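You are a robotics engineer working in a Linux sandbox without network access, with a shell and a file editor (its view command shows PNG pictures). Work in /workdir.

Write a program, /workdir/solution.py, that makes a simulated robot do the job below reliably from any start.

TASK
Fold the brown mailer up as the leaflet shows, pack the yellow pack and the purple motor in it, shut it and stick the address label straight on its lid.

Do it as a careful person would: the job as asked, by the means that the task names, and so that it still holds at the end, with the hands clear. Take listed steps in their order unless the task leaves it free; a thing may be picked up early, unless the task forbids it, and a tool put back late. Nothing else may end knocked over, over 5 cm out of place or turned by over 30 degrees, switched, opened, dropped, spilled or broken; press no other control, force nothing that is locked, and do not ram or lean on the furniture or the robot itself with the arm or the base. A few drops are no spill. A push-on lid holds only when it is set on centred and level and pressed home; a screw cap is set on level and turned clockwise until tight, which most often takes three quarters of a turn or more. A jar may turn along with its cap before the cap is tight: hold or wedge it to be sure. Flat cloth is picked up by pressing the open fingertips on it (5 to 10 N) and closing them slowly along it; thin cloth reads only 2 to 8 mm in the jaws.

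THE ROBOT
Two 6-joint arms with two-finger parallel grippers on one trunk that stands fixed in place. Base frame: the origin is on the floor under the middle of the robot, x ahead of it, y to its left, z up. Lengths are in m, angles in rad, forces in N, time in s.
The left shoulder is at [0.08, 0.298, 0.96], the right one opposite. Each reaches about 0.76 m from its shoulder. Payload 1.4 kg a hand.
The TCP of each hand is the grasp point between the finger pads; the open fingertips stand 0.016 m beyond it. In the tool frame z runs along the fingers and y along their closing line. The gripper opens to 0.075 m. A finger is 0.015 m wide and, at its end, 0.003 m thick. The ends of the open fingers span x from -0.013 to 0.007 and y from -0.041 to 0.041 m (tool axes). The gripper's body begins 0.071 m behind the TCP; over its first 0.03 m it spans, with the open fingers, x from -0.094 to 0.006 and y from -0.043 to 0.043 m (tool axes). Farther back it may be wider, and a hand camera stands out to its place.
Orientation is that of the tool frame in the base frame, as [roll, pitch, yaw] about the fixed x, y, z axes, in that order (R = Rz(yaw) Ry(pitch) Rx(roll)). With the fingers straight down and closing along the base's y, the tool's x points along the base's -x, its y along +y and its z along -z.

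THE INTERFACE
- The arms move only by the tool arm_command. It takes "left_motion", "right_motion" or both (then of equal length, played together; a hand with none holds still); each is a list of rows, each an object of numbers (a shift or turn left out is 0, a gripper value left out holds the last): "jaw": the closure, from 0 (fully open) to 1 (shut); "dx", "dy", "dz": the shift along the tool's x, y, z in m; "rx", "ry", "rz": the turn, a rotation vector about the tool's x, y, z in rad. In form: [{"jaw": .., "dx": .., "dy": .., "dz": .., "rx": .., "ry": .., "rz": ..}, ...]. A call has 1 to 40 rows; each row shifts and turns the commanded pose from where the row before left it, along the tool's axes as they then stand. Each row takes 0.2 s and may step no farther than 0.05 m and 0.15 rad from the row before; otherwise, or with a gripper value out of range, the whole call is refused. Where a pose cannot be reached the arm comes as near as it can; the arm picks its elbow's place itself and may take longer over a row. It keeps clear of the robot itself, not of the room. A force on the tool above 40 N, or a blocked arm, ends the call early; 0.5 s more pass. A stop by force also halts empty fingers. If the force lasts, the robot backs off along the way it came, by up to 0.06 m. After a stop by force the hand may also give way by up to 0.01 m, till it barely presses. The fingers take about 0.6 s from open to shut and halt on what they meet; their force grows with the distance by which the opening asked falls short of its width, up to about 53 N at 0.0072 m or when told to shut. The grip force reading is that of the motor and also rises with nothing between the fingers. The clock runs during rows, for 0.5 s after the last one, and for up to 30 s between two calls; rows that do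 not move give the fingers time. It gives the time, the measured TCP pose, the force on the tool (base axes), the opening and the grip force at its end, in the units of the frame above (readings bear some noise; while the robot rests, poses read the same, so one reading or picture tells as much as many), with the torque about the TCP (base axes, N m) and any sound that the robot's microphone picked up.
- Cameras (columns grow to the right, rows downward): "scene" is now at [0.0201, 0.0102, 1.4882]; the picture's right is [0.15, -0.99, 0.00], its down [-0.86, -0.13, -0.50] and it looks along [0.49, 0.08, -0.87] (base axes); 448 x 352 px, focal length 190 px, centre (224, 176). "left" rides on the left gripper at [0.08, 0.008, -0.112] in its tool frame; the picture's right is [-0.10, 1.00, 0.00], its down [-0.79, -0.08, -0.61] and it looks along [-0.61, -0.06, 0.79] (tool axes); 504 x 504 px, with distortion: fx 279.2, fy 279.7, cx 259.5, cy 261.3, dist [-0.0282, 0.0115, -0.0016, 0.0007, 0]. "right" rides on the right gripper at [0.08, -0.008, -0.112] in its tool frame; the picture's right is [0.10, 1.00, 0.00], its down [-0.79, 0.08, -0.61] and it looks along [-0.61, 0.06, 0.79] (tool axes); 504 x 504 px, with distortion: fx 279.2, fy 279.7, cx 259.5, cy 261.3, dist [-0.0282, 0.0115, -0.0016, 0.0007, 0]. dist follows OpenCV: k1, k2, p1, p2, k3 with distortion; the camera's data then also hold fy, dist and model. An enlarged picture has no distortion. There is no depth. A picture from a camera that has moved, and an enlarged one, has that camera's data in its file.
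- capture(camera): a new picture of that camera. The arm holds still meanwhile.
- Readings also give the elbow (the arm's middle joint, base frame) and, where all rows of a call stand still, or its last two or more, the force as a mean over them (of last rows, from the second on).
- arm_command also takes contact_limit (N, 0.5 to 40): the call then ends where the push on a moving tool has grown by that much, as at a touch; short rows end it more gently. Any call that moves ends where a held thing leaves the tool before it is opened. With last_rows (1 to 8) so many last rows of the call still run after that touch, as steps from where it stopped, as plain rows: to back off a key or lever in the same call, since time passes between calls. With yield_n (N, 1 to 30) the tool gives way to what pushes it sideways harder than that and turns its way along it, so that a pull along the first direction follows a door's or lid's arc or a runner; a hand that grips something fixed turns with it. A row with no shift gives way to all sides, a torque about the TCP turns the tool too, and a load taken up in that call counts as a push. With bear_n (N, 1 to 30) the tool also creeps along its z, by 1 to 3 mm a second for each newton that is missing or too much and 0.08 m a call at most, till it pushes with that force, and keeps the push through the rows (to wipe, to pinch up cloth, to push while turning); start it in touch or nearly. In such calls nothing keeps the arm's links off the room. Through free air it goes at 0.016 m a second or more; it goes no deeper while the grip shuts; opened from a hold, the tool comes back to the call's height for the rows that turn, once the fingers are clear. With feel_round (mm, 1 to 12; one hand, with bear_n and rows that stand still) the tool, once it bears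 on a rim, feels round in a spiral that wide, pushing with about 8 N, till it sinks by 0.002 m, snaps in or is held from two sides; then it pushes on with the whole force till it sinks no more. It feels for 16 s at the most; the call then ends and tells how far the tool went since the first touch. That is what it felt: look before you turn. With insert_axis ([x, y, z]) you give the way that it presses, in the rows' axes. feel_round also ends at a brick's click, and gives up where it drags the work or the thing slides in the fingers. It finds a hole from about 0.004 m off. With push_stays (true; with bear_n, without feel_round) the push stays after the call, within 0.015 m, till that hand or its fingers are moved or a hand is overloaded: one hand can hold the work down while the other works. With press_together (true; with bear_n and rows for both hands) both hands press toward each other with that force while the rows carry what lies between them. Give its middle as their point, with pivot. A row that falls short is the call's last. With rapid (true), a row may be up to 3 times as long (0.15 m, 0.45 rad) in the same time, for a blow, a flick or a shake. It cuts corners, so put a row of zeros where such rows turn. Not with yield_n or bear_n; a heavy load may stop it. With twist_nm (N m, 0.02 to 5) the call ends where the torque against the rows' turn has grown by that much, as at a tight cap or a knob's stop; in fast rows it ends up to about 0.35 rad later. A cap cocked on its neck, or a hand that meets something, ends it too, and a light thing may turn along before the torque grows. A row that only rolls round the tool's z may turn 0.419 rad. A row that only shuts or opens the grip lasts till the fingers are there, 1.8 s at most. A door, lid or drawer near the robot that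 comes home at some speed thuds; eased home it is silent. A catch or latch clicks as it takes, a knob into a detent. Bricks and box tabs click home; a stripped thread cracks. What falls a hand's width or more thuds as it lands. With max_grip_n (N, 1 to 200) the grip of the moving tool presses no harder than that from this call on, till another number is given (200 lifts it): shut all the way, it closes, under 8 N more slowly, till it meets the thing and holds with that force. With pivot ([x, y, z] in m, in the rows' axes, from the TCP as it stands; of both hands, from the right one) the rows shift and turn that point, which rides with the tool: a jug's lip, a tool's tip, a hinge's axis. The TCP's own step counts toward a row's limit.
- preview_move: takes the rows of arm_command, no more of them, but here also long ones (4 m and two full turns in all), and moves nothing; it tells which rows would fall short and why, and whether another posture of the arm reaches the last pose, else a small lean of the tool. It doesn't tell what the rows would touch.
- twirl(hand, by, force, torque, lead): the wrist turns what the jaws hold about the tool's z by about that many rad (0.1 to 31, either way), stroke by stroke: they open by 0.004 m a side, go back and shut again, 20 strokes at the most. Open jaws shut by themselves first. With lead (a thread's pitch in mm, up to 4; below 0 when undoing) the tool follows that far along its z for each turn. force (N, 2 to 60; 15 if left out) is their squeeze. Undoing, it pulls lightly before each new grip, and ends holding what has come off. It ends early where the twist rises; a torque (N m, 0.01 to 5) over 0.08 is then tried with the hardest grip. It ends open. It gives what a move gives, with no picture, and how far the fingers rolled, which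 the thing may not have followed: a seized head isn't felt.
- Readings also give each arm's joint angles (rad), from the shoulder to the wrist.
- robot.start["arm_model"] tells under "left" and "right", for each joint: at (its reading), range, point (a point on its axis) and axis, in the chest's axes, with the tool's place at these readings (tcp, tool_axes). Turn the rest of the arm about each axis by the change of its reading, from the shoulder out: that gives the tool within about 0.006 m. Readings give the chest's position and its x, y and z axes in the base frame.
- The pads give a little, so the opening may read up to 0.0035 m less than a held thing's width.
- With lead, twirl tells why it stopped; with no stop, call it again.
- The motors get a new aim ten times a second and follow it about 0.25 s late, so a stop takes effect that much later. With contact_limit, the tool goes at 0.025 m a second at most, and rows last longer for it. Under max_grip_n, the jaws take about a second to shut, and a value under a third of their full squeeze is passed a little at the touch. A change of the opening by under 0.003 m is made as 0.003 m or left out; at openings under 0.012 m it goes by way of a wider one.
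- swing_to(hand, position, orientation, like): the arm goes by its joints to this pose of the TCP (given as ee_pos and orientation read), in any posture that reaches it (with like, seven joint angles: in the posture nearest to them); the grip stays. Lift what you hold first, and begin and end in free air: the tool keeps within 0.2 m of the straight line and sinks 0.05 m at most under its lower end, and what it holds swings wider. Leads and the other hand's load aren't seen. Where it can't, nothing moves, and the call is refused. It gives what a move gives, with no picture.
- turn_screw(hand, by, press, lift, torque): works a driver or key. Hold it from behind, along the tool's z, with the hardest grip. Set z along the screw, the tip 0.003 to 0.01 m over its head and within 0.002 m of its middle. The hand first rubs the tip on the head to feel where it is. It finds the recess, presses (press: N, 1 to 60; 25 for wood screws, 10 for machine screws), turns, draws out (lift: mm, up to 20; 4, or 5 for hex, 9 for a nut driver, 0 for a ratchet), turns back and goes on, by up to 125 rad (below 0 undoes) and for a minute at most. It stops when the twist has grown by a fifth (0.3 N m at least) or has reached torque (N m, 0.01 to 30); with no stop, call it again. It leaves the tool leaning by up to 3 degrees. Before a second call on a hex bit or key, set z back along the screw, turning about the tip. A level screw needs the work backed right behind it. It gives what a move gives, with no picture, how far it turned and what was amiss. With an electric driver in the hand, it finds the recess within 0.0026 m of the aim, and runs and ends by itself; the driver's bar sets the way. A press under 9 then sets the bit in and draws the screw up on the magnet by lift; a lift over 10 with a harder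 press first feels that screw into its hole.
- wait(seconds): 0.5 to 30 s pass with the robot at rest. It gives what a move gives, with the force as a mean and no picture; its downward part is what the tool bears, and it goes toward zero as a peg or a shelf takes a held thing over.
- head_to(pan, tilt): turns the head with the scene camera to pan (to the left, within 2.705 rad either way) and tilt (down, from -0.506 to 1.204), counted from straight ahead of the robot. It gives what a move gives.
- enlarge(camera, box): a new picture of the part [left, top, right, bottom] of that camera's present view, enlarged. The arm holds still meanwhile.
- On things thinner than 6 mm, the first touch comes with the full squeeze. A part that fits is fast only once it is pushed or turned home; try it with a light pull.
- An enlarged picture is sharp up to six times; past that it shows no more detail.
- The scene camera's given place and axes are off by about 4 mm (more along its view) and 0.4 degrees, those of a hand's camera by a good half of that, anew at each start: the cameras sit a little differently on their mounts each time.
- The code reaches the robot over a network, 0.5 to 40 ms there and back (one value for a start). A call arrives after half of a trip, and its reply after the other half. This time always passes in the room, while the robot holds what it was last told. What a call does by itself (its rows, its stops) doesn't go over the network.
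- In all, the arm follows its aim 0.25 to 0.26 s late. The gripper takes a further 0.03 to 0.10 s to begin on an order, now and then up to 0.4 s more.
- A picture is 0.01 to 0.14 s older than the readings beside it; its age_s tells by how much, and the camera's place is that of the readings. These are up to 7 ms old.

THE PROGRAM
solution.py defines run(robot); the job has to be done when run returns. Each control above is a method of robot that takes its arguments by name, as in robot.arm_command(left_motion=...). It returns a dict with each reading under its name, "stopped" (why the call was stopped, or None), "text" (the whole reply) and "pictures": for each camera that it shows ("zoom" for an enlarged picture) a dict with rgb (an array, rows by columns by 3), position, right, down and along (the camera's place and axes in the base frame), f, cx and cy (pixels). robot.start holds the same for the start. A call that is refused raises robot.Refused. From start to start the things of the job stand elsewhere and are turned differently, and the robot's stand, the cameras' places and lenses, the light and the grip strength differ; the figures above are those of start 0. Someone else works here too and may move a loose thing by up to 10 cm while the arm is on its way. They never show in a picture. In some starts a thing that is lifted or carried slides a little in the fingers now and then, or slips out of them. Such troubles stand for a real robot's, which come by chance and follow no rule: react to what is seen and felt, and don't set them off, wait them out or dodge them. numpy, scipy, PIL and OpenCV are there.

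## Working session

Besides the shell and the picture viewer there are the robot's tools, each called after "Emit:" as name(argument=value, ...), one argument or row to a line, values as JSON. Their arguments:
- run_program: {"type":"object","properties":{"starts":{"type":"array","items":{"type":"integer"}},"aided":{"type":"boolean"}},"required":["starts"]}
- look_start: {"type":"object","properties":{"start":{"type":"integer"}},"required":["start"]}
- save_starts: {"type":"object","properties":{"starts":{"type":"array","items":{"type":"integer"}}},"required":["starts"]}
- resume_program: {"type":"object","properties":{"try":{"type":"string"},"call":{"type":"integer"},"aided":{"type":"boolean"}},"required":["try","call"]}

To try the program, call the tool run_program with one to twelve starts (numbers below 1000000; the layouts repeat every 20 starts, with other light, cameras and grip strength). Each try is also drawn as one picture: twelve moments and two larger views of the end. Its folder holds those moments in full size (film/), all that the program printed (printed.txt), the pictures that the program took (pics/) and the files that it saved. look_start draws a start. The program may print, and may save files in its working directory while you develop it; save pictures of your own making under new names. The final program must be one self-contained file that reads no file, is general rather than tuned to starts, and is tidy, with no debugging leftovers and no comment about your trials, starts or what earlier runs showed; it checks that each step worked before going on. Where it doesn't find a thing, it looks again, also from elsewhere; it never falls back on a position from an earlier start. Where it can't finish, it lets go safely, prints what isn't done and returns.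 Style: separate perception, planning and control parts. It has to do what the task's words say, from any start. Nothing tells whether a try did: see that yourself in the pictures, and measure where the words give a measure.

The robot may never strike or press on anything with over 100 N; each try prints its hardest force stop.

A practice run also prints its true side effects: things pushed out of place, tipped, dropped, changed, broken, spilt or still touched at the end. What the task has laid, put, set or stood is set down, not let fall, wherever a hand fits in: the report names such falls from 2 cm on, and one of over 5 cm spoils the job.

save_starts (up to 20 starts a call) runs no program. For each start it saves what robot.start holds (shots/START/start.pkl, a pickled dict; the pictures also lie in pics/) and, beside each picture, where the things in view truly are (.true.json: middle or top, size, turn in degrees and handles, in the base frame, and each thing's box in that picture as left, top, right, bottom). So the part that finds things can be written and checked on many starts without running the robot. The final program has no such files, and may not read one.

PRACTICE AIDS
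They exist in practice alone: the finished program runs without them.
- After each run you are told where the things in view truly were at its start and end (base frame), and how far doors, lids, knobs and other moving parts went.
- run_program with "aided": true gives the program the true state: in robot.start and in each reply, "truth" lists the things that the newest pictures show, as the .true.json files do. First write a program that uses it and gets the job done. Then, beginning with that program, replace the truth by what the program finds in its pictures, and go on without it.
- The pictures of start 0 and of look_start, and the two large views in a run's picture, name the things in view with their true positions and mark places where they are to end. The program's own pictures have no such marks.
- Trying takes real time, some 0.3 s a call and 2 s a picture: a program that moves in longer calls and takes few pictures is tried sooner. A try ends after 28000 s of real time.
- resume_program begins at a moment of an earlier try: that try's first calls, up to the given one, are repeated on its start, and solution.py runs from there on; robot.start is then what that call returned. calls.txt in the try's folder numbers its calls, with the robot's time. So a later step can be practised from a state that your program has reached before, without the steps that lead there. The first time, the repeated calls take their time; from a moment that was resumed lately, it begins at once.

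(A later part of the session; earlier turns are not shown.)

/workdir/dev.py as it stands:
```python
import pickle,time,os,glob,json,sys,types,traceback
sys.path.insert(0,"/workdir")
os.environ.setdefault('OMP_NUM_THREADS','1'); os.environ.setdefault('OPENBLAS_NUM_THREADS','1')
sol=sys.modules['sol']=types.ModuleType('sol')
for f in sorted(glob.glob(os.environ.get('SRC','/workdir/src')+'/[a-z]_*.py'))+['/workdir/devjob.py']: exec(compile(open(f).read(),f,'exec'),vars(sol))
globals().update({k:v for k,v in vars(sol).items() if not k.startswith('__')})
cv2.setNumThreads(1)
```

```bash
cd /workdir && ls && wc -l src/*.py devjob.py dry.py dev.py
```

```text
allplan.py
cal3.pkl
cal9.pkl
dev.py
devjob.py
dry.py
ed.py
errors72.pkl
exp.py
kin.py
last.sh
mont.py
o3.py
o4.py
o5.py
o6.py
o7.py
old
pics
runs
shots
sol_main.py
solution.py
src
src_v1
src_v2
start0
t2.py
t3.py
t4.py
t5.py
t6.py
top.py
v
vis0.py
vt.py
zm.py
   144 src/a_geom.py
   123 src/b_arm.py
    63 src/c_box.py
   346 src/d_see.py
   216 src/e_clear.py
   234 src/f_plan.py
    84 src/g_moves.py
   203 src/h_ctrl.py
   673 src/i_steps.py
   253 src/j_job.py
   139 devjob.py
    35 dry.py
     7 dev.py
  2520 total
```

```bash
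cd /workdir && cat src/j_job.py && cat dry.py && cat dev.py
```

```text
# ======================================================================================
# The job as a whole
# ======================================================================================
BENCH_HEIGHT = 0.75        # only a first guess: the size of the blank in the picture gives the true one
WITHIN_REACH = block((0.17, -0.55, BENCH_HEIGHT), (0.85, 0.62, BENCH_HEIGHT))
HEAD_TURNS = ((0.0, 1.05), (0.35, 0.95), (-0.3, 0.95))
MOST_ATTEMPTS = 5


class Job(Steps):
    """Looks, does the first step that is not yet done, and looks again."""

    def __init__(self, robot):
        self.arms = {hand: Arm(robot.start, hand) for hand in HANDS}
        self.hands = Hands(robot, self.arms)
        self.eyes = Eyes(self.hands)
        self.scene = Scene(pose([0.4, 0, BENCH_HEIGHT]), {}, {}, BENCH_HEIGHT)
        self.attempt, self.attempts, self.relocations, self.hints = 0, Counter(), Counter(), {}
        self.done, self.script, self.label = set(), None, None

    # ---- getting ready ---------------------------------------------------------------
    def aside(self, hand):
        return Way(pose([0.26, 0.56 if hand == "left" else -0.48, BENCH_HEIGHT + 0.21], DOWN), 0.02)

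    def clear_view(self):
        away = {hand: self.aside(hand) for hand in HANDS if np.linalg.norm((self.hands.pose(hand) - self.aside(hand).T)[:3, 3]) > 0.05}
        if away:
            self.hands.travel(away, self.scene)

    def prepare(self):
        """Finds everything and calibrates the hands on the blank, which has to lie still meanwhile."""
        calibrated = set()
        for pan, tilt in HEAD_TURNS:
            try:
                self.clear_view()
                if not calibrated:
                    self.survey()
                for hand in [hand for hand in 2 * HANDS]:
                    box = self.scene.box
                    if hand not in calibrated and self.calibrate(hand):
                        self.look()
                        if np.abs(apply(box, EDGE_POINT) - apply(self.scene.box, EDGE_POINT)).max() < 0.003:
                            calibrated.add(hand)
                if len(calibrated) == 2:
                    return
            except Trouble as trouble:
                self.noticed(trouble)
                self.eyes.turn_head(pan, tilt)
        raise Trouble("the flat mailer was not found")

    def survey(self):
        """Finds the board and the flat blank, which also shows how the head's camera is tilted."""
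        self.eyes.board = None
        self.eyes.board = find_board(self.eyes.zoom(WITHIN_REACH, 0), BENCH_HEIGHT)
        if self.eyes.board is None:
            raise Trouble("the board is not in sight")
        overview = self.eyes.zoom(self.eyes.board, 0.03)
        box = mailer_at(centred(overview, self.scene, np.arange(0, 360, 6))[None], BENCH_HEIGHT)[0][0]
        view = self.eyes.zoom(apply(box, EDGE_POINT), 0.04)
        box = box @ twist(fit_blank(view, lambda x: box @ twist(x), np.array([0.015, 0.015, 0.01, 0.015, 0.015, 0.06]), 24))
        floor = box[2, 3]
        level = pose(box[:3, 3], rot(Z * yaw_of(box)))
        self.eyes.mount = self.eyes.mount @ inv(view.T) @ level @ inv(box) @ view.T
        overview.T = level @ inv(box) @ overview.T
        self.eyes.board = find_board(overview, floor)
        self.scene = Scene(level, {}, {}, floor, self.eyes.board)
        for name in SIZES:
            self.find(name, overview)

    def calibrate(self, hand):
        """Shows the blank to a hand's camera from several postures, to learn where that hand truly is."""
        arm, taken, sights = self.arms[hand], [], []

        def sighted(q, view, camera, reach):
            tool = arm.true_pose(q) @ arm.mount
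            view.T = tool @ camera
            with suppress(Trouble):
                x = fit_blank(view, lambda x: tool @ inv(twist(x)) @ inv(tool) @ self.scene.box, np.repeat([0.02, 0.07], 3), reach)
                return [(q, tool @ twist(x))]
            return []

        for q in viewpoints(arm, self.scene, self.hands.limb(other_than(hand)), *self.eyes.from_hand(hand)):
            with suppress(NoRoom):
                self.hands.travel({hand: Way(arm.true_pose(q))}, self.scene)
                self.hands.wait(0.5)
                taken.append((arm.solve(self.hands.pose_as_read(hand)), *self.eyes.from_hand(hand)))
                sights += sighted(*taken[-1], 16 if len(sights) > 1 else 48)
                if sights:
                    arm.calibrate(*zip(*sights))
        sights = [sight for shot in taken for sight in sighted(*shot, 16)]
        return len(sights) >= 5 and arm.calibrate(*zip(*sights)) < 0.003

    # ---- looking ---------------------------------------------------------------------
    def doubts(self, worked):
        """How far each part of the mailer's state may well differ from what is expected after work on these folds."""
        doubt = {**dict.fromkeys(FOLDS, 4.0), "x": 0.01, "y": 0.01, "yaw": 5, "lid": 0.5, "tuck": 1.0}
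        doubt["tip"] = 0.3 if "back" in self.done else 15
        if "L" in self.done and "R" in self.done:
            doubt.update({name: 0.3 for name in FOLDS if "ear" in name}, front=1, back=1, lid=2, tuck=4)
        return {**doubt, **dict.fromkeys(worked, 20.0)}

    def view_mailer(self):
        P = np.vstack(list(self.scene.points.values()))
        return self.eyes.zoom(np.vstack([P, P.mean(0) + 0.15 * (X + Y), P.mean(0) - 0.15 * (X + Y)]), 0.05)

    def look(self, worked=()):
        self.clear_view()
        for _ in range(2):
            before, view = self.scene, self.view_mailer()
            seen = follow_mailer(view, before, self.doubts(worked))
            self.scene = before.with_mailer_moved(seen.box @ inv(before.box)).but(**seen.angles)
            if np.linalg.norm((seen.box - before.box)[:2, 3]) < 0.04:
                break
        outside = [name for name in SIZES if not (self.scene.holds(name) and (self.scene.angles["lid"] > 30 or self.find(name, view)))]
        overview = self.eyes.zoom(self.scene.board, 0.03)
        for name in outside:
            self.find(name, overview)
        if self.scene.angles["lid"] > 60:
            lid = apply(self.scene.panel("lid"), PANEL_CORNERS["lid"])
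            self.label = find_label(view, lid[:, 2].mean() + CARD / 2, lid, False)

    def find(self, name, view):
        if name == "feeder":
            T = None if "label" in self.done else find_label(view, self.scene.floor - CARD / 2 - FEEDER_BODY[:, 2].min(), self.scene.board)
            T = T if T is None else T @ inv(LABEL_ON_FEEDER)
        else:
            T = find_item(view, name, self.scene)
        if T is not None:
            self.scene = self.scene.placed(name, T)
        return T is not None

    def find_closely(self, name):
        """Looks at a thing from near by; where it does not show, from other places too."""
        for turn in (None, *HEAD_TURNS):
            if name in self.scene.blocks and self.find(name, self.eyes.zoom(self.scene.blocks[name][0][None, :3, 3], 0.09)):
                return
            if turn:
                self.eyes.turn_head(*turn)
            self.find(name, self.eyes.zoom(self.scene.board, 0.1))
        raise Trouble(f"the {name} is not in sight")

    def check_unmoved(self):
        """With the hands near: the board must not show where the mailer should be."""
        view = self.view_mailer()
        inside = (cv2.erode(np.uint8(mailer_mask(view, self.scene)), np.ones((11, 11))) > 0) & ~view.hidden
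        self.bare = (view.green & inside).sum() / (inside.sum() + 1000)
        if self.bare > 0.04:
            raise Postponed("the mailer has been moved")

    def confirm(self, hand, name):
        """Just before the grip: the hand's camera must show the thing where it is expected."""
        view, (T, size) = self.eyes.from_hand(hand)[0], self.scene.blocks[name]
        corners = {"pack": block(-size / 2, size / 2), "motor": MOTOR_PLUG, "feeder": apply(LABEL_ON_FEEDER, LABEL)}[name]
        inside = (paint(view.card.shape, [view.pixels(apply(T, corners))]) > 0) & ~view.hidden
        self.bare = 1 - (closed(view.yellow if name == "pack" else view.white, 15) & inside).sum() / (inside.sum() + 1)
        if self.bare > 0.5:
            raise Postponed(f"the {name} has been moved")

    # ---- what comes next -------------------------------------------------------------
    def rolled(self, tag):
        return sum(self.scene.angles[part + tag] for part in SIDE_PARTS) > 235 and self.scene.angles["outer" + tag] > 80

    def next_fold(self):
        """The next step on the walls, its arguments and the folds that it works on; None when they stand."""
        angles, open_sides = self.scene.angles, [tag for tag in "LR" if not self.rolled(tag)]
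        self.done -= {*open_sides, *["seated" + tag for tag in open_sides]}
        if len(open_sides) == 2:
            if angles["back"] > 86 - 4 * self.attempts["crease_back", ()]:
                self.done.add("back")
            if angles["front"] < 33 or angles["back"] < 27:
                return self.begin, (), ("front", "back")
            if angles["front"] < 70:
                return self.crease_front, (), ("front",)
            if "back" not in self.done:
                return self.crease_back, (), ("back", "back_earL", "back_earR")
        for wall in ("back", "front"):
            for tag in open_sides:
                if angles[wall + "_ear" + tag] < 74:
                    if wall == "back" and len(open_sides) == 2 and angles["back"] > 78:
                        return self.set_back_wall, (68,), ("back",)
                    return self.fold_ear, (wall, tag), (wall + "_ear" + tag, "back", "front")
        for tag in "LR":
            parts = [part + tag for part in SIDE_PARTS]
            if len(open_sides) == 2 and not 84.5 < angles["back"] < 91:
                return self.set_back_wall, (87,), ("back",)
            if tag in open_sides:
                return self.roll_side, (tag,), parts
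            if "seated" + tag not in self.done:
                return self.seat_side, (tag,), ()

    def next_step(self):
        angles = self.scene.angles
        if angles["lid"] < 84:
            if self.next_fold():
                return self.next_fold()
            for name in ITEMS:
                if not self.scene.holds(name):
                    return self.pack, (name,), ()
            for tag in "LR":
                if angles["wing" + tag] < 88:
                    return self.fold_wing, (tag,), ("wing" + tag,)
            if angles["tuck"] < 40:
                return self.fold_tuck, (), ("tuck",)
            return self.shut_lid, (), ("lid", "tuck")
        if self.label is None:
            return self.stick_label, (), ()
        if "smoothed" not in self.done:
            return self.smooth_label, (), ()

    def begin(self):
        """Raises the front wall; if it lies out of reach, the blank is turned first."""
        try:
            self.raise_front()
        except NoRoom:
            self.turn_blank()

    def work(self):
        while self.next_step():
            step, arguments, worked = self.next_step()
            key = step.__name__, arguments
            self.attempt, self.script = int(self.attempts[key]), None
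            self.starting(key)
            if self.attempt >= MOST_ATTEMPTS:
                raise Trouble("the step " + key[0].replace("_", " ") + " fails again and again")
            try:
                step(*arguments)
                self.attempts[key] += 1
            except Trouble as trouble:
                self.noticed(trouble)
                self.attempts[key] += 0.25 if isinstance(trouble, Postponed) else 1
                self.let_go()
            self.look(worked)

    def let_go(self):
        """Eases off, opens the jaws and draws the hands back, the one that holds the mailer last."""
        for hand in sorted(HANDS, key=lambda hand: self.script is None or hand != self.script.hand):
            here = Way(self.hands.pose(hand), min(self.hands.opening(hand) + 0.025, FULL_OPENING))
            if self.scene.room(self.hands.limb(hand), tips_may_touch=False)[0] < 0.012 or here.T[2, 3] < self.scene.floor + 0.04:
                for w in (here, here.backed(0.04).moved(0.005 * Z), here.backed(0.08).moved(0.02 * Z)):
                    with suppress(Trouble):
                        self.hands.go(hand, w, step=0.012)


def run(robot):
    job = Job(robot)
    try:
        job.prepare()
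        job.work()
    except Trouble as trouble:
        job.let_go()
        print("Not done:", trouble)
"""kinematic dry run of the whole job with perfect perception: python3 dry.py START [stop_step]"""
import os; os.environ['DRY']='1'
exec(open('/workdir/dev.py').read())
class Mock:
    class Refused(Exception): pass
    def __init__(s,n):
        s.start=pickle.load(open(f'/workdir/shots/{n}/start.pkl','rb')); s.A={h:Arm(s.start,h) for h in HANDS}
        s.T={h:pose(s.start[h+'_ee_pos'],Rotation.from_euler('xyz',s.start[h+'_orientation']).as_matrix()) for h in HANDS}
        s.r={k:v for k,v in s.start.items() if k not in('truth','pictures')}; s.r.update(text='',stopped=None)
    def arm_command(s,left_motion=None,right_motion=None,**o):
        ms={h:m for h,m in (('left',left_motion),('right',right_motion)) if m}; s.r=dict(s.r)
        n=len(next(iter(ms.values()))); assert 1<=n<=40 and all(len(m)==n for m in ms.values())
        for k in range(n):
            for h,m in ms.items():
                x=np.array([m[k].get(c,0) for c in ('dx','dy','dz','rx','ry','rz')],float); s.T[h]=s.T[h]@twist(x); s.r[h+'_opening']=max(0.075*(1-m[k]['jaw']),.003)
        for h in ms:
            s.r[h+'_ee_pos']=s.T[h][:3,3].tolist(); s.r[h+'_orientation']=Rotation.from_matrix(s.T[h][:3,:3]).as_euler('xyz').tolist(); s.r[h+'_joint angles']=np.insert(s.A[h].solve(s.T[h]),2,0).tolist()
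        s.r['t']+=0.2*n+0.5; return s.r
    def wait(s,seconds): s.r=dict(s.r,t=s.r['t']+seconds); return s.r
def look(s,worked=()):
    s.clear_view()
    if s.scene.angles['back']==80: s.scene=s.scene.but(back=90)
    if 'label' in s.done: s.label=s.scene.box@LABEL_SEAT
    log('  look',brief(state_of(s.scene)),s.things())
Job.look=look
for m in 'note check_unmoved confirm find_closely'.split(): setattr(Job,m,lambda *a:None)
def dry_job(n):
    j=Job(Mock(n)); j.scene=start_scene(n); E=pickle.load(open('/workdir/errors72.pkl','rb'))
    for h in HANDS:
        if (n,h) in E: j.arms[h].set_errors(E[n,h]*np.repeat([1,1,0,0,0,0],3))
    os.makedirs(f'/tmp/dry{n}',exist_ok=True); os.chdir(f'/tmp/dry{n}'); return j
if __name__=='__main__':
    j=dry_job(int(sys.argv[1])); Job.stop=lambda j,k:k[0] in sys.argv[2:] or j.attempt>2
    try: j.work(); print('DONE',j.hands.reading['t'],time.process_time())
    except Stop: print('STOP')
import pickle,time,os,glob,json,sys,types,traceback
sys.path.insert(0,"/workdir")
os.environ.setdefault('OMP_NUM_THREADS','1'); os.environ.setdefault('OPENBLAS_NUM_THREADS','1')
sol=sys.modules['sol']=types.ModuleType('sol')
for f in sorted(glob.glob(os.environ.get('SRC','/workdir/src')+'/[a-z]_*.py'))+['/workdir/devjob.py']: exec(compile(open(f).read(),f,'exec'),vars(sol))
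globals().update({k:v for k,v in vars(sol).items() if not k.startswith('__')})
cv2.setNumThreads(1)
```

```bash
cd /workdir && cat src/a_geom.py src/b_arm.py src/c_box.py
```

```text
import copy
import re
from collections import Counter
from contextlib import suppress
from dataclasses import dataclass
from functools import cached_property

import cv2
import numpy as np
from scipy.optimize import least_squares
from scipy.sparse.csgraph import dijkstra
from scipy.spatial.distance import cdist
from scipy.spatial.transform import Rotation

HANDS = ("left", "right")
X, Y, Z = np.eye(3)
rad = np.radians


class Trouble(Exception):
    """A step did not go as planned."""


class NoRoom(Trouble):
    """The arms have no way to do a step as things stand."""


class Postponed(Trouble):
    """Something else was done first, or has changed; the step has to be planned anew."""


# ======================================================================================
# Geometry
# ======================================================================================
def other_than(hand):
    return HANDS[hand == "left"]


def unit(v):
    v = np.asarray(v, float)
    return v / np.linalg.norm(v)


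def cross(a, b):
    return np.array([a[1] * b[2] - a[2] * b[1], a[2] * b[0] - a[0] * b[2], a[0] * b[1] - a[1] * b[0]])


def rot(turn):
    """Rotation matrix of a rotation vector, or of a stack of them."""
    turn = np.asarray(turn, float)
    return cv2.Rodrigues(turn)[0] if turn.ndim == 1 else Rotation.from_rotvec(turn).as_matrix()


def rotvec(R):
    w = 0.5 * np.array([R[2, 1] - R[1, 2], R[0, 2] - R[2, 0], R[1, 0] - R[0, 1]])
    s, c = np.sqrt(w @ w), 0.5 * (R[0, 0] + R[1, 1] + R[2, 2] - 1)
    if c < -0.9:
        return Rotation.from_matrix(R).as_rotvec()
    return w if s < 1e-9 else w * np.arctan2(s, c) / s


def dot(a, b):
    return (a * b).sum(-1)


def vec(x, y, z):
    return np.stack(np.broadcast_arrays(x, y, z), -1).astype(float)


def turned(R, v):
    return (R @ np.asarray(v, float)[..., None])[..., 0]


def pose(p=(0, 0, 0), R=np.eye(3)):
    """A 4 x 4 pose, or a stack of them."""
    T = np.zeros(np.broadcast_shapes(np.shape(p)[:-1], np.shape(R)[:-2]) + (4, 4))
    T[..., :3, :3], T[..., :3, 3], T[..., 3, 3] = R, p, 1
    return T


def twist(x):
    """Pose of a shift followed by a rotation vector."""
    return pose(x[..., :3], rot(x[..., 3:6]))


def inv(T):
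    R = np.swapaxes(T[..., :3, :3], -1, -2)
    return pose(-turned(R, T[..., :3, 3]), R)


def apply(T, P):
    """Points carried by a pose; a stack of poses gives a stack of point sets."""
    P = np.asarray(P, float)
    if P.ndim == 1:
        return T[..., :3, :3] @ P + T[..., :3, 3]
    return P @ np.swapaxes(T[..., :3, :3], -1, -2) + T[..., None, :3, 3]


def turn_about(point, turn):
    R = rot(turn)
    return pose(point - turned(R, point), R)


def shifted(T, d):
    return pose(T[..., :3, 3] + d, T[..., :3, :3])


def blend(A, B, s, point=(0, 0, 0)):
    """The pose a share s of the way from A to B, with the given tool point going straight."""
    R = A[:3, :3] @ rot(s * rotvec(A[:3, :3].T @ B[:3, :3]))
    return pose((1 - s) * apply(A, point) + s * apply(B, point) - R @ point, R)


def axes(z, x=None, y=None):
    """Tool axes with the fingers along z and the tool's x (or y) as near as can be to the given way."""
    z = unit(z)
    x = cross(y, z) if x is None else np.asarray(x, float)
    x = unit(x - z * (x @ z))
    return np.column_stack([x, cross(z, x), z])


def wrap(a):
    return (a + np.pi) % (2 * np.pi) - np.pi


def yaw_of(T):
    return np.arctan2(T[..., 1, 0], T[..., 0, 0])


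def sin(degrees):
    return np.sin(rad(degrees))


def cos(degrees):
    return np.cos(rad(degrees))


def aim(heading, tilt, roll):
    """Tool axes, fingers down: the tool's x toward `roll`, then the tips swung toward `heading` (degrees)."""
    upright = np.stack([vec(cos(roll), sin(roll), 0), vec(sin(roll), -cos(roll), 0), vec(0, 0, -1 + 0 * roll)], -1)
    return rot(vec(sin(heading) * rad(tilt), -cos(heading) * rad(tilt), 0)) @ upright


DOWN = aim(0, 0, 180)


# ======================================================================================
# Arm model
# ======================================================================================
JOINTS = [0, 1, 3, 4, 5, 6]
SHOULDER_OUT, UPPER_ARM, FOREARM, FOREARM_BEND, WRIST = 0.02, 0.264, 0.2522, 0.2402, 0.074
TCP_FROM_WRIST = np.array([0.044, 0, 0.1663])
LINK_MASS = np.array([0, 1.4, 1.0, 0.45, 0.4, 0.75])
JOINT_FLEX = rad([0, 0.04, 0.04, 0.4, 0.4, 0.4])      # rad per N m, beyond the encoders
JOINT_STIFFNESS = np.array([80.0, 80.0, 80.0, 10.0, 10.0, 10.0])
USUAL_ERRORS = np.repeat([0.006, 0.06, 0.007, 0.006, 0.003, 0.004], 3)
HOME_POSTURE = rad([0, 18, 87, 75, 90, 0])


class Arm:
    """Kinematics of one arm: as its motors read it, and as it truly stands after calibration.

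    All methods take one pose or set of joint angles, or a stack of them."""

    def __init__(self, start, hand):
        model = start["arm_model"][hand]
        self.hand, self.side = hand, 1.0 if hand == "left" else -1.0
        self.range = np.array(model["range"])[JOINTS]
        self.base = np.r_[model["point"][0][:2], model["point"][1][2]] + start["chest position"]
        self.set_errors(np.zeros(18))

    def set_errors(self, x):
        """x: six joint offsets, the twist of the arm as a whole and that of its camera on the mount."""
        self.errors = np.array(x)
        foot = pose([0.4, 0, 0.8])
        self.offset, self.foot, self.mount = self.errors[:6], foot @ twist(x[6:12]) @ inv(foot), twist(x[12:18])
        bent = HOME_POSTURE + self.offset + self._sag(*self.chain(HOME_POSTURE))
        self.shift = (self.chain(HOME_POSTURE)[0] - self.chain(bent)[0])[:3, 3]

    def calibrate(self, q, seen):
        """Finds the errors from readings of the joints and the poses at which the camera saw the tool then.

        Gives how far (m) the two still lie apart."""
        def misfit(x):
            self.set_errors(x * USUAL_ERRORS)
            off = inv(np.array(seen)) @ self.true_pose(np.array(q)) @ self.mount
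            return np.r_[off[:, :3, 3].ravel() / 0.001, Rotation.from_matrix(off[:, :3, :3]).as_rotvec().ravel() / 0.006, x]
        left_over = misfit(least_squares(misfit, self.errors / USUAL_ERRORS, loss="soft_l1").x)[:3 * len(q)]
        return 0.001 * np.median(np.linalg.norm(left_over.reshape(-1, 3), axis=1))

    def chain(self, q):
        """Tool pose, joint points and joint axes at these joint angles."""
        q, s = np.moveaxis(np.asarray(q, float), -1, 0)[..., None], self.side
        out = np.cos(q[0]) * X - s * np.sin(q[0]) * Y
        across = np.cross(Z, out)
        along = lambda pitch: np.sin(pitch) * out + np.cos(pitch) * Z
        shoulder = self.base + SHOULDER_OUT * out
        elbow = shoulder + UPPER_ARM * along(q[1])
        knuckle = elbow + FOREARM * along(q[1] + q[2] - FOREARM_BEND)
        ahead, below = along(q[1] + q[2] + q[3]), along(q[1] + q[2] + q[3] + np.pi / 2)
        wrist = knuckle + WRIST * ahead
        z = np.sin(q[4]) * ahead - s * np.cos(q[4]) * across
        x = np.cos(q[5]) * below - s * np.sin(q[5]) * np.cross(z, below)
        R = np.stack([x, np.cross(z, x), z], -1)
        points = np.stack([self.base + 0 * out, shoulder, elbow, knuckle, wrist, wrist], -2)
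        spins = np.stack([0 * out - s * Z, across, across, across, -s * below, -s * z], -2)
        return pose(wrist + R @ TCP_FROM_WRIST, R), points, spins

    def solve(self, T):
        """Joint angles of the bare chain for a pose; out of reach, the elbow's lies under its range."""
        s, x, z = self.side, T[..., :3, 0], T[..., :3, 2]
        wrist = T[..., :3, 3] - T[..., :3, :3] @ TCP_FROM_WRIST - self.base
        yaw = np.arctan2(wrist[..., 1], wrist[..., 0])
        out = np.cos(yaw)[..., None] * X + np.sin(yaw)[..., None] * Y
        pitch = np.arctan2(-z[..., 2], dot(z, out)) + np.pi / 2
        pitch = np.where(pitch < 0, pitch + 2 * np.pi, pitch)
        below = np.cos(pitch)[..., None] * out - np.sin(pitch)[..., None] * Z
        r, h = dot(wrist, out) - SHOULDER_OUT - WRIST * np.sin(pitch), wrist[..., 2] - WRIST * np.cos(pitch)
        c = (r * r + h * h - UPPER_ARM ** 2 - FOREARM ** 2) / (2 * UPPER_ARM * FOREARM)
        bend = np.arccos(np.clip(c, -1, 1))
        q1 = np.arctan2(r, h) - np.arctan2(FOREARM * np.sin(bend), UPPER_ARM + FOREARM * np.cos(bend))
        q2 = bend + FOREARM_BEND - np.maximum(c - 1, 0) * 10
        return np.stack([-s * yaw, q1, q2, pitch - q1 - q2, np.arccos(np.clip(-s * dot(z, np.cross(Z, out)), -1, 1)),
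                         np.arctan2(-s * dot(x, np.cross(z, below)), dot(x, below))], -1)

    @staticmethod
    def _sag(T, P, A):
        com = np.concatenate([P[..., :1, :], (P[..., 1:5, :] + P[..., 2:, :]) / 2,
                              (T @ [-0.044, 0, -0.09, 1])[..., None, :3]], -2)
        further = np.triu(np.ones((6, 6))) * LINK_MASS
        lever = further @ com - further.sum(1)[:, None] * P
        return JOINT_FLEX * 9.81 * (A[..., 1] * lever[..., 0] - A[..., 0] * lever[..., 1])

    def deviation(self, q):
        """How far the joints truly stand from these readings: their offsets, their sag under the links' weight, and
        a bounded part that keeps the tool's place true at the home posture."""
        T, P, A = self.chain(q + self.offset)
        jacobian = np.concatenate([np.cross(A, T[..., None, :3, 3] - P), A], -1)
        normal = jacobian @ np.swapaxes(jacobian, -1, -2) + 1e-8 * np.eye(6)
        part = np.linalg.solve(normal, jacobian[..., :3] @ self.shift[:, None])[..., 0]
        return self.offset + self._sag(T, P, A) + part / np.maximum(np.abs(part).max(-1, keepdims=True) / 0.155, 1)

    def true_pose(self, q):
        return self.foot @ self.chain(q + self.deviation(q))[0]

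    def joints_for(self, T, rounds=4):
        """Motor readings at which the tool truly stands at T."""
        q = true = self.solve(inv(self.foot) @ T)
        for _ in range(rounds):
            q = true - self.deviation(q)
        return q

    def slack(self, q):
        """How far, in rad, these joint angles lie inside the range in which the arm works well."""
        low = np.maximum(self.range[:, 0], [-2, -0.15, 0.62, -2, 0.3, -3])
        high = np.minimum(self.range[:, 1], [2, 2, 2.8, 2, np.pi - 0.3, 3])
        return np.minimum(q - low, high - q).min(-1)

    def torques(self, q, force, point):
        """Joint torques with which the tool pushes with this force at a tool point."""
        T, P, A = self.chain(q + self.deviation(q))
        reach = (turned(T[..., :3, :3], point) + T[..., :3, 3])[..., None, :] - P
        return turned(np.cross(A, reach), force)

    def lead(self, q, force, point):
        """How far the motors' aim must lead for such a push."""
        return self.torques(q, force, point) * (1 / JOINT_STIFFNESS + JOINT_FLEX)


# ======================================================================================
# The mailer: its panels, in the frame of its base (x to the right, y to the lid, z up)
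# ======================================================================================
CARD = 0.003
BACK_CREASE = np.array([0, 0.0515, 0])
HINGES = {"base": None, "front": ("base", (0, -0.0515, 0), -X), "back": ("base", (0, 0.0515, 0), X),
          "lid": ("back", (0, 0.1165, 0), X), "tuck": ("lid", (0, 0.216, 0), X)}


def both_halves(half):
    return np.array(half + [(-u, v) for u, v in half[::-1]])


OUTLINES = {"base": both_halves([(0.083, -0.0515), (0.083, 0.0515)]),
            "front": both_halves([(0.080, -0.1165), (0.080, -0.0515)]),
            "back": both_halves([(0.080, 0.0515), (0.080, 0.1165)]),
            "lid": both_halves([(0.0724, 0.1165), (0.0724, 0.216)]),
            "tuck": both_halves([(0.068, 0.216), (0.067, 0.255), (0.062, 0.269), (0.050, 0.275)])}
EAR = np.array([(0.080, 0.0545), (0.1272, 0.0545), (0.1272, 0.099), (0.103, 0.1135), (0.080, 0.1135)])
for side, tag in ((-1, "L"), (1, "R")):
    for name, parent, crease, outline in (
            ("front_ear", "front", 0.080, EAR * (1, -1)), ("back_ear", "back", 0.080, EAR),
            ("outer", "base", 0.083, [(0.083, -0.053), (0.148, -0.053), (0.148, 0.053), (0.083, 0.053)]),
            ("top", "outer" + tag, 0.148, [(0.148, -0.049), (0.155, -0.049), (0.155, 0.049), (0.148, 0.049)]),
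            ("inner", "top" + tag, 0.155, [(0.155, -0.049), (0.2182, -0.0455), (0.2182, 0.0455), (0.155, 0.049)]),
            ("wing", "lid", 0.0724, [(0.0724, 0.118), (0.095, 0.124), (0.115, 0.140), (0.128, 0.162), (0.128, 0.19),
                                     (0.0724, 0.209)])):
        HINGES[name + tag] = (parent, (side * crease, 0, 0), -side * Y)
        OUTLINES[name + tag] = np.array(outline) * (side, 1)


def fold(name, angle):
    _, point, axis = HINGES[name]
    return turn_about(np.array(point), np.multiply.outer(rad(angle), axis))


def panel_pose(name, angles):
    """Carries points of the flat blank to where they lie on this panel at these fold angles (degrees)."""
    if name == "base":
        return np.eye(4)
    return panel_pose(HINGES[name][0], angles) @ fold(name, angles[name])


def beyond(outline, P):
    """How far points lie outside a convex outline; inside it, less than zero."""
    edge = np.roll(outline, -1, 0) - outline
    normal = np.c_[edge[:, 1], -edge[:, 0]] / np.linalg.norm(edge, axis=1)[:, None]
    normal *= np.sign(dot(normal, outline - outline.mean(0)))[:, None]
    return np.max([P[..., 0] * x + P[..., 1] * y - level for (x, y), level in zip(normal, dot(normal, outline))], 0)


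def spread_over(outline, gap=0.009):
    """Points along the rim of a panel and over its face."""
    rim = [np.linspace(a, b, int(np.linalg.norm(b - a) / gap) + 1, endpoint=False)
           for a, b in zip(outline, np.roll(outline, -1, 0))]
    grid = np.stack(np.meshgrid(*[np.arange(a, b, 1.6 * gap) for a, b in zip(outline.min(0), outline.max(0))]), -1)
    P = np.vstack(rim + [grid[beyond(outline, grid) < -0.006]])
    return np.c_[P, np.zeros(len(P))]


PANEL_POINTS = {name: spread_over(outline) for name, outline in OUTLINES.items()}
```

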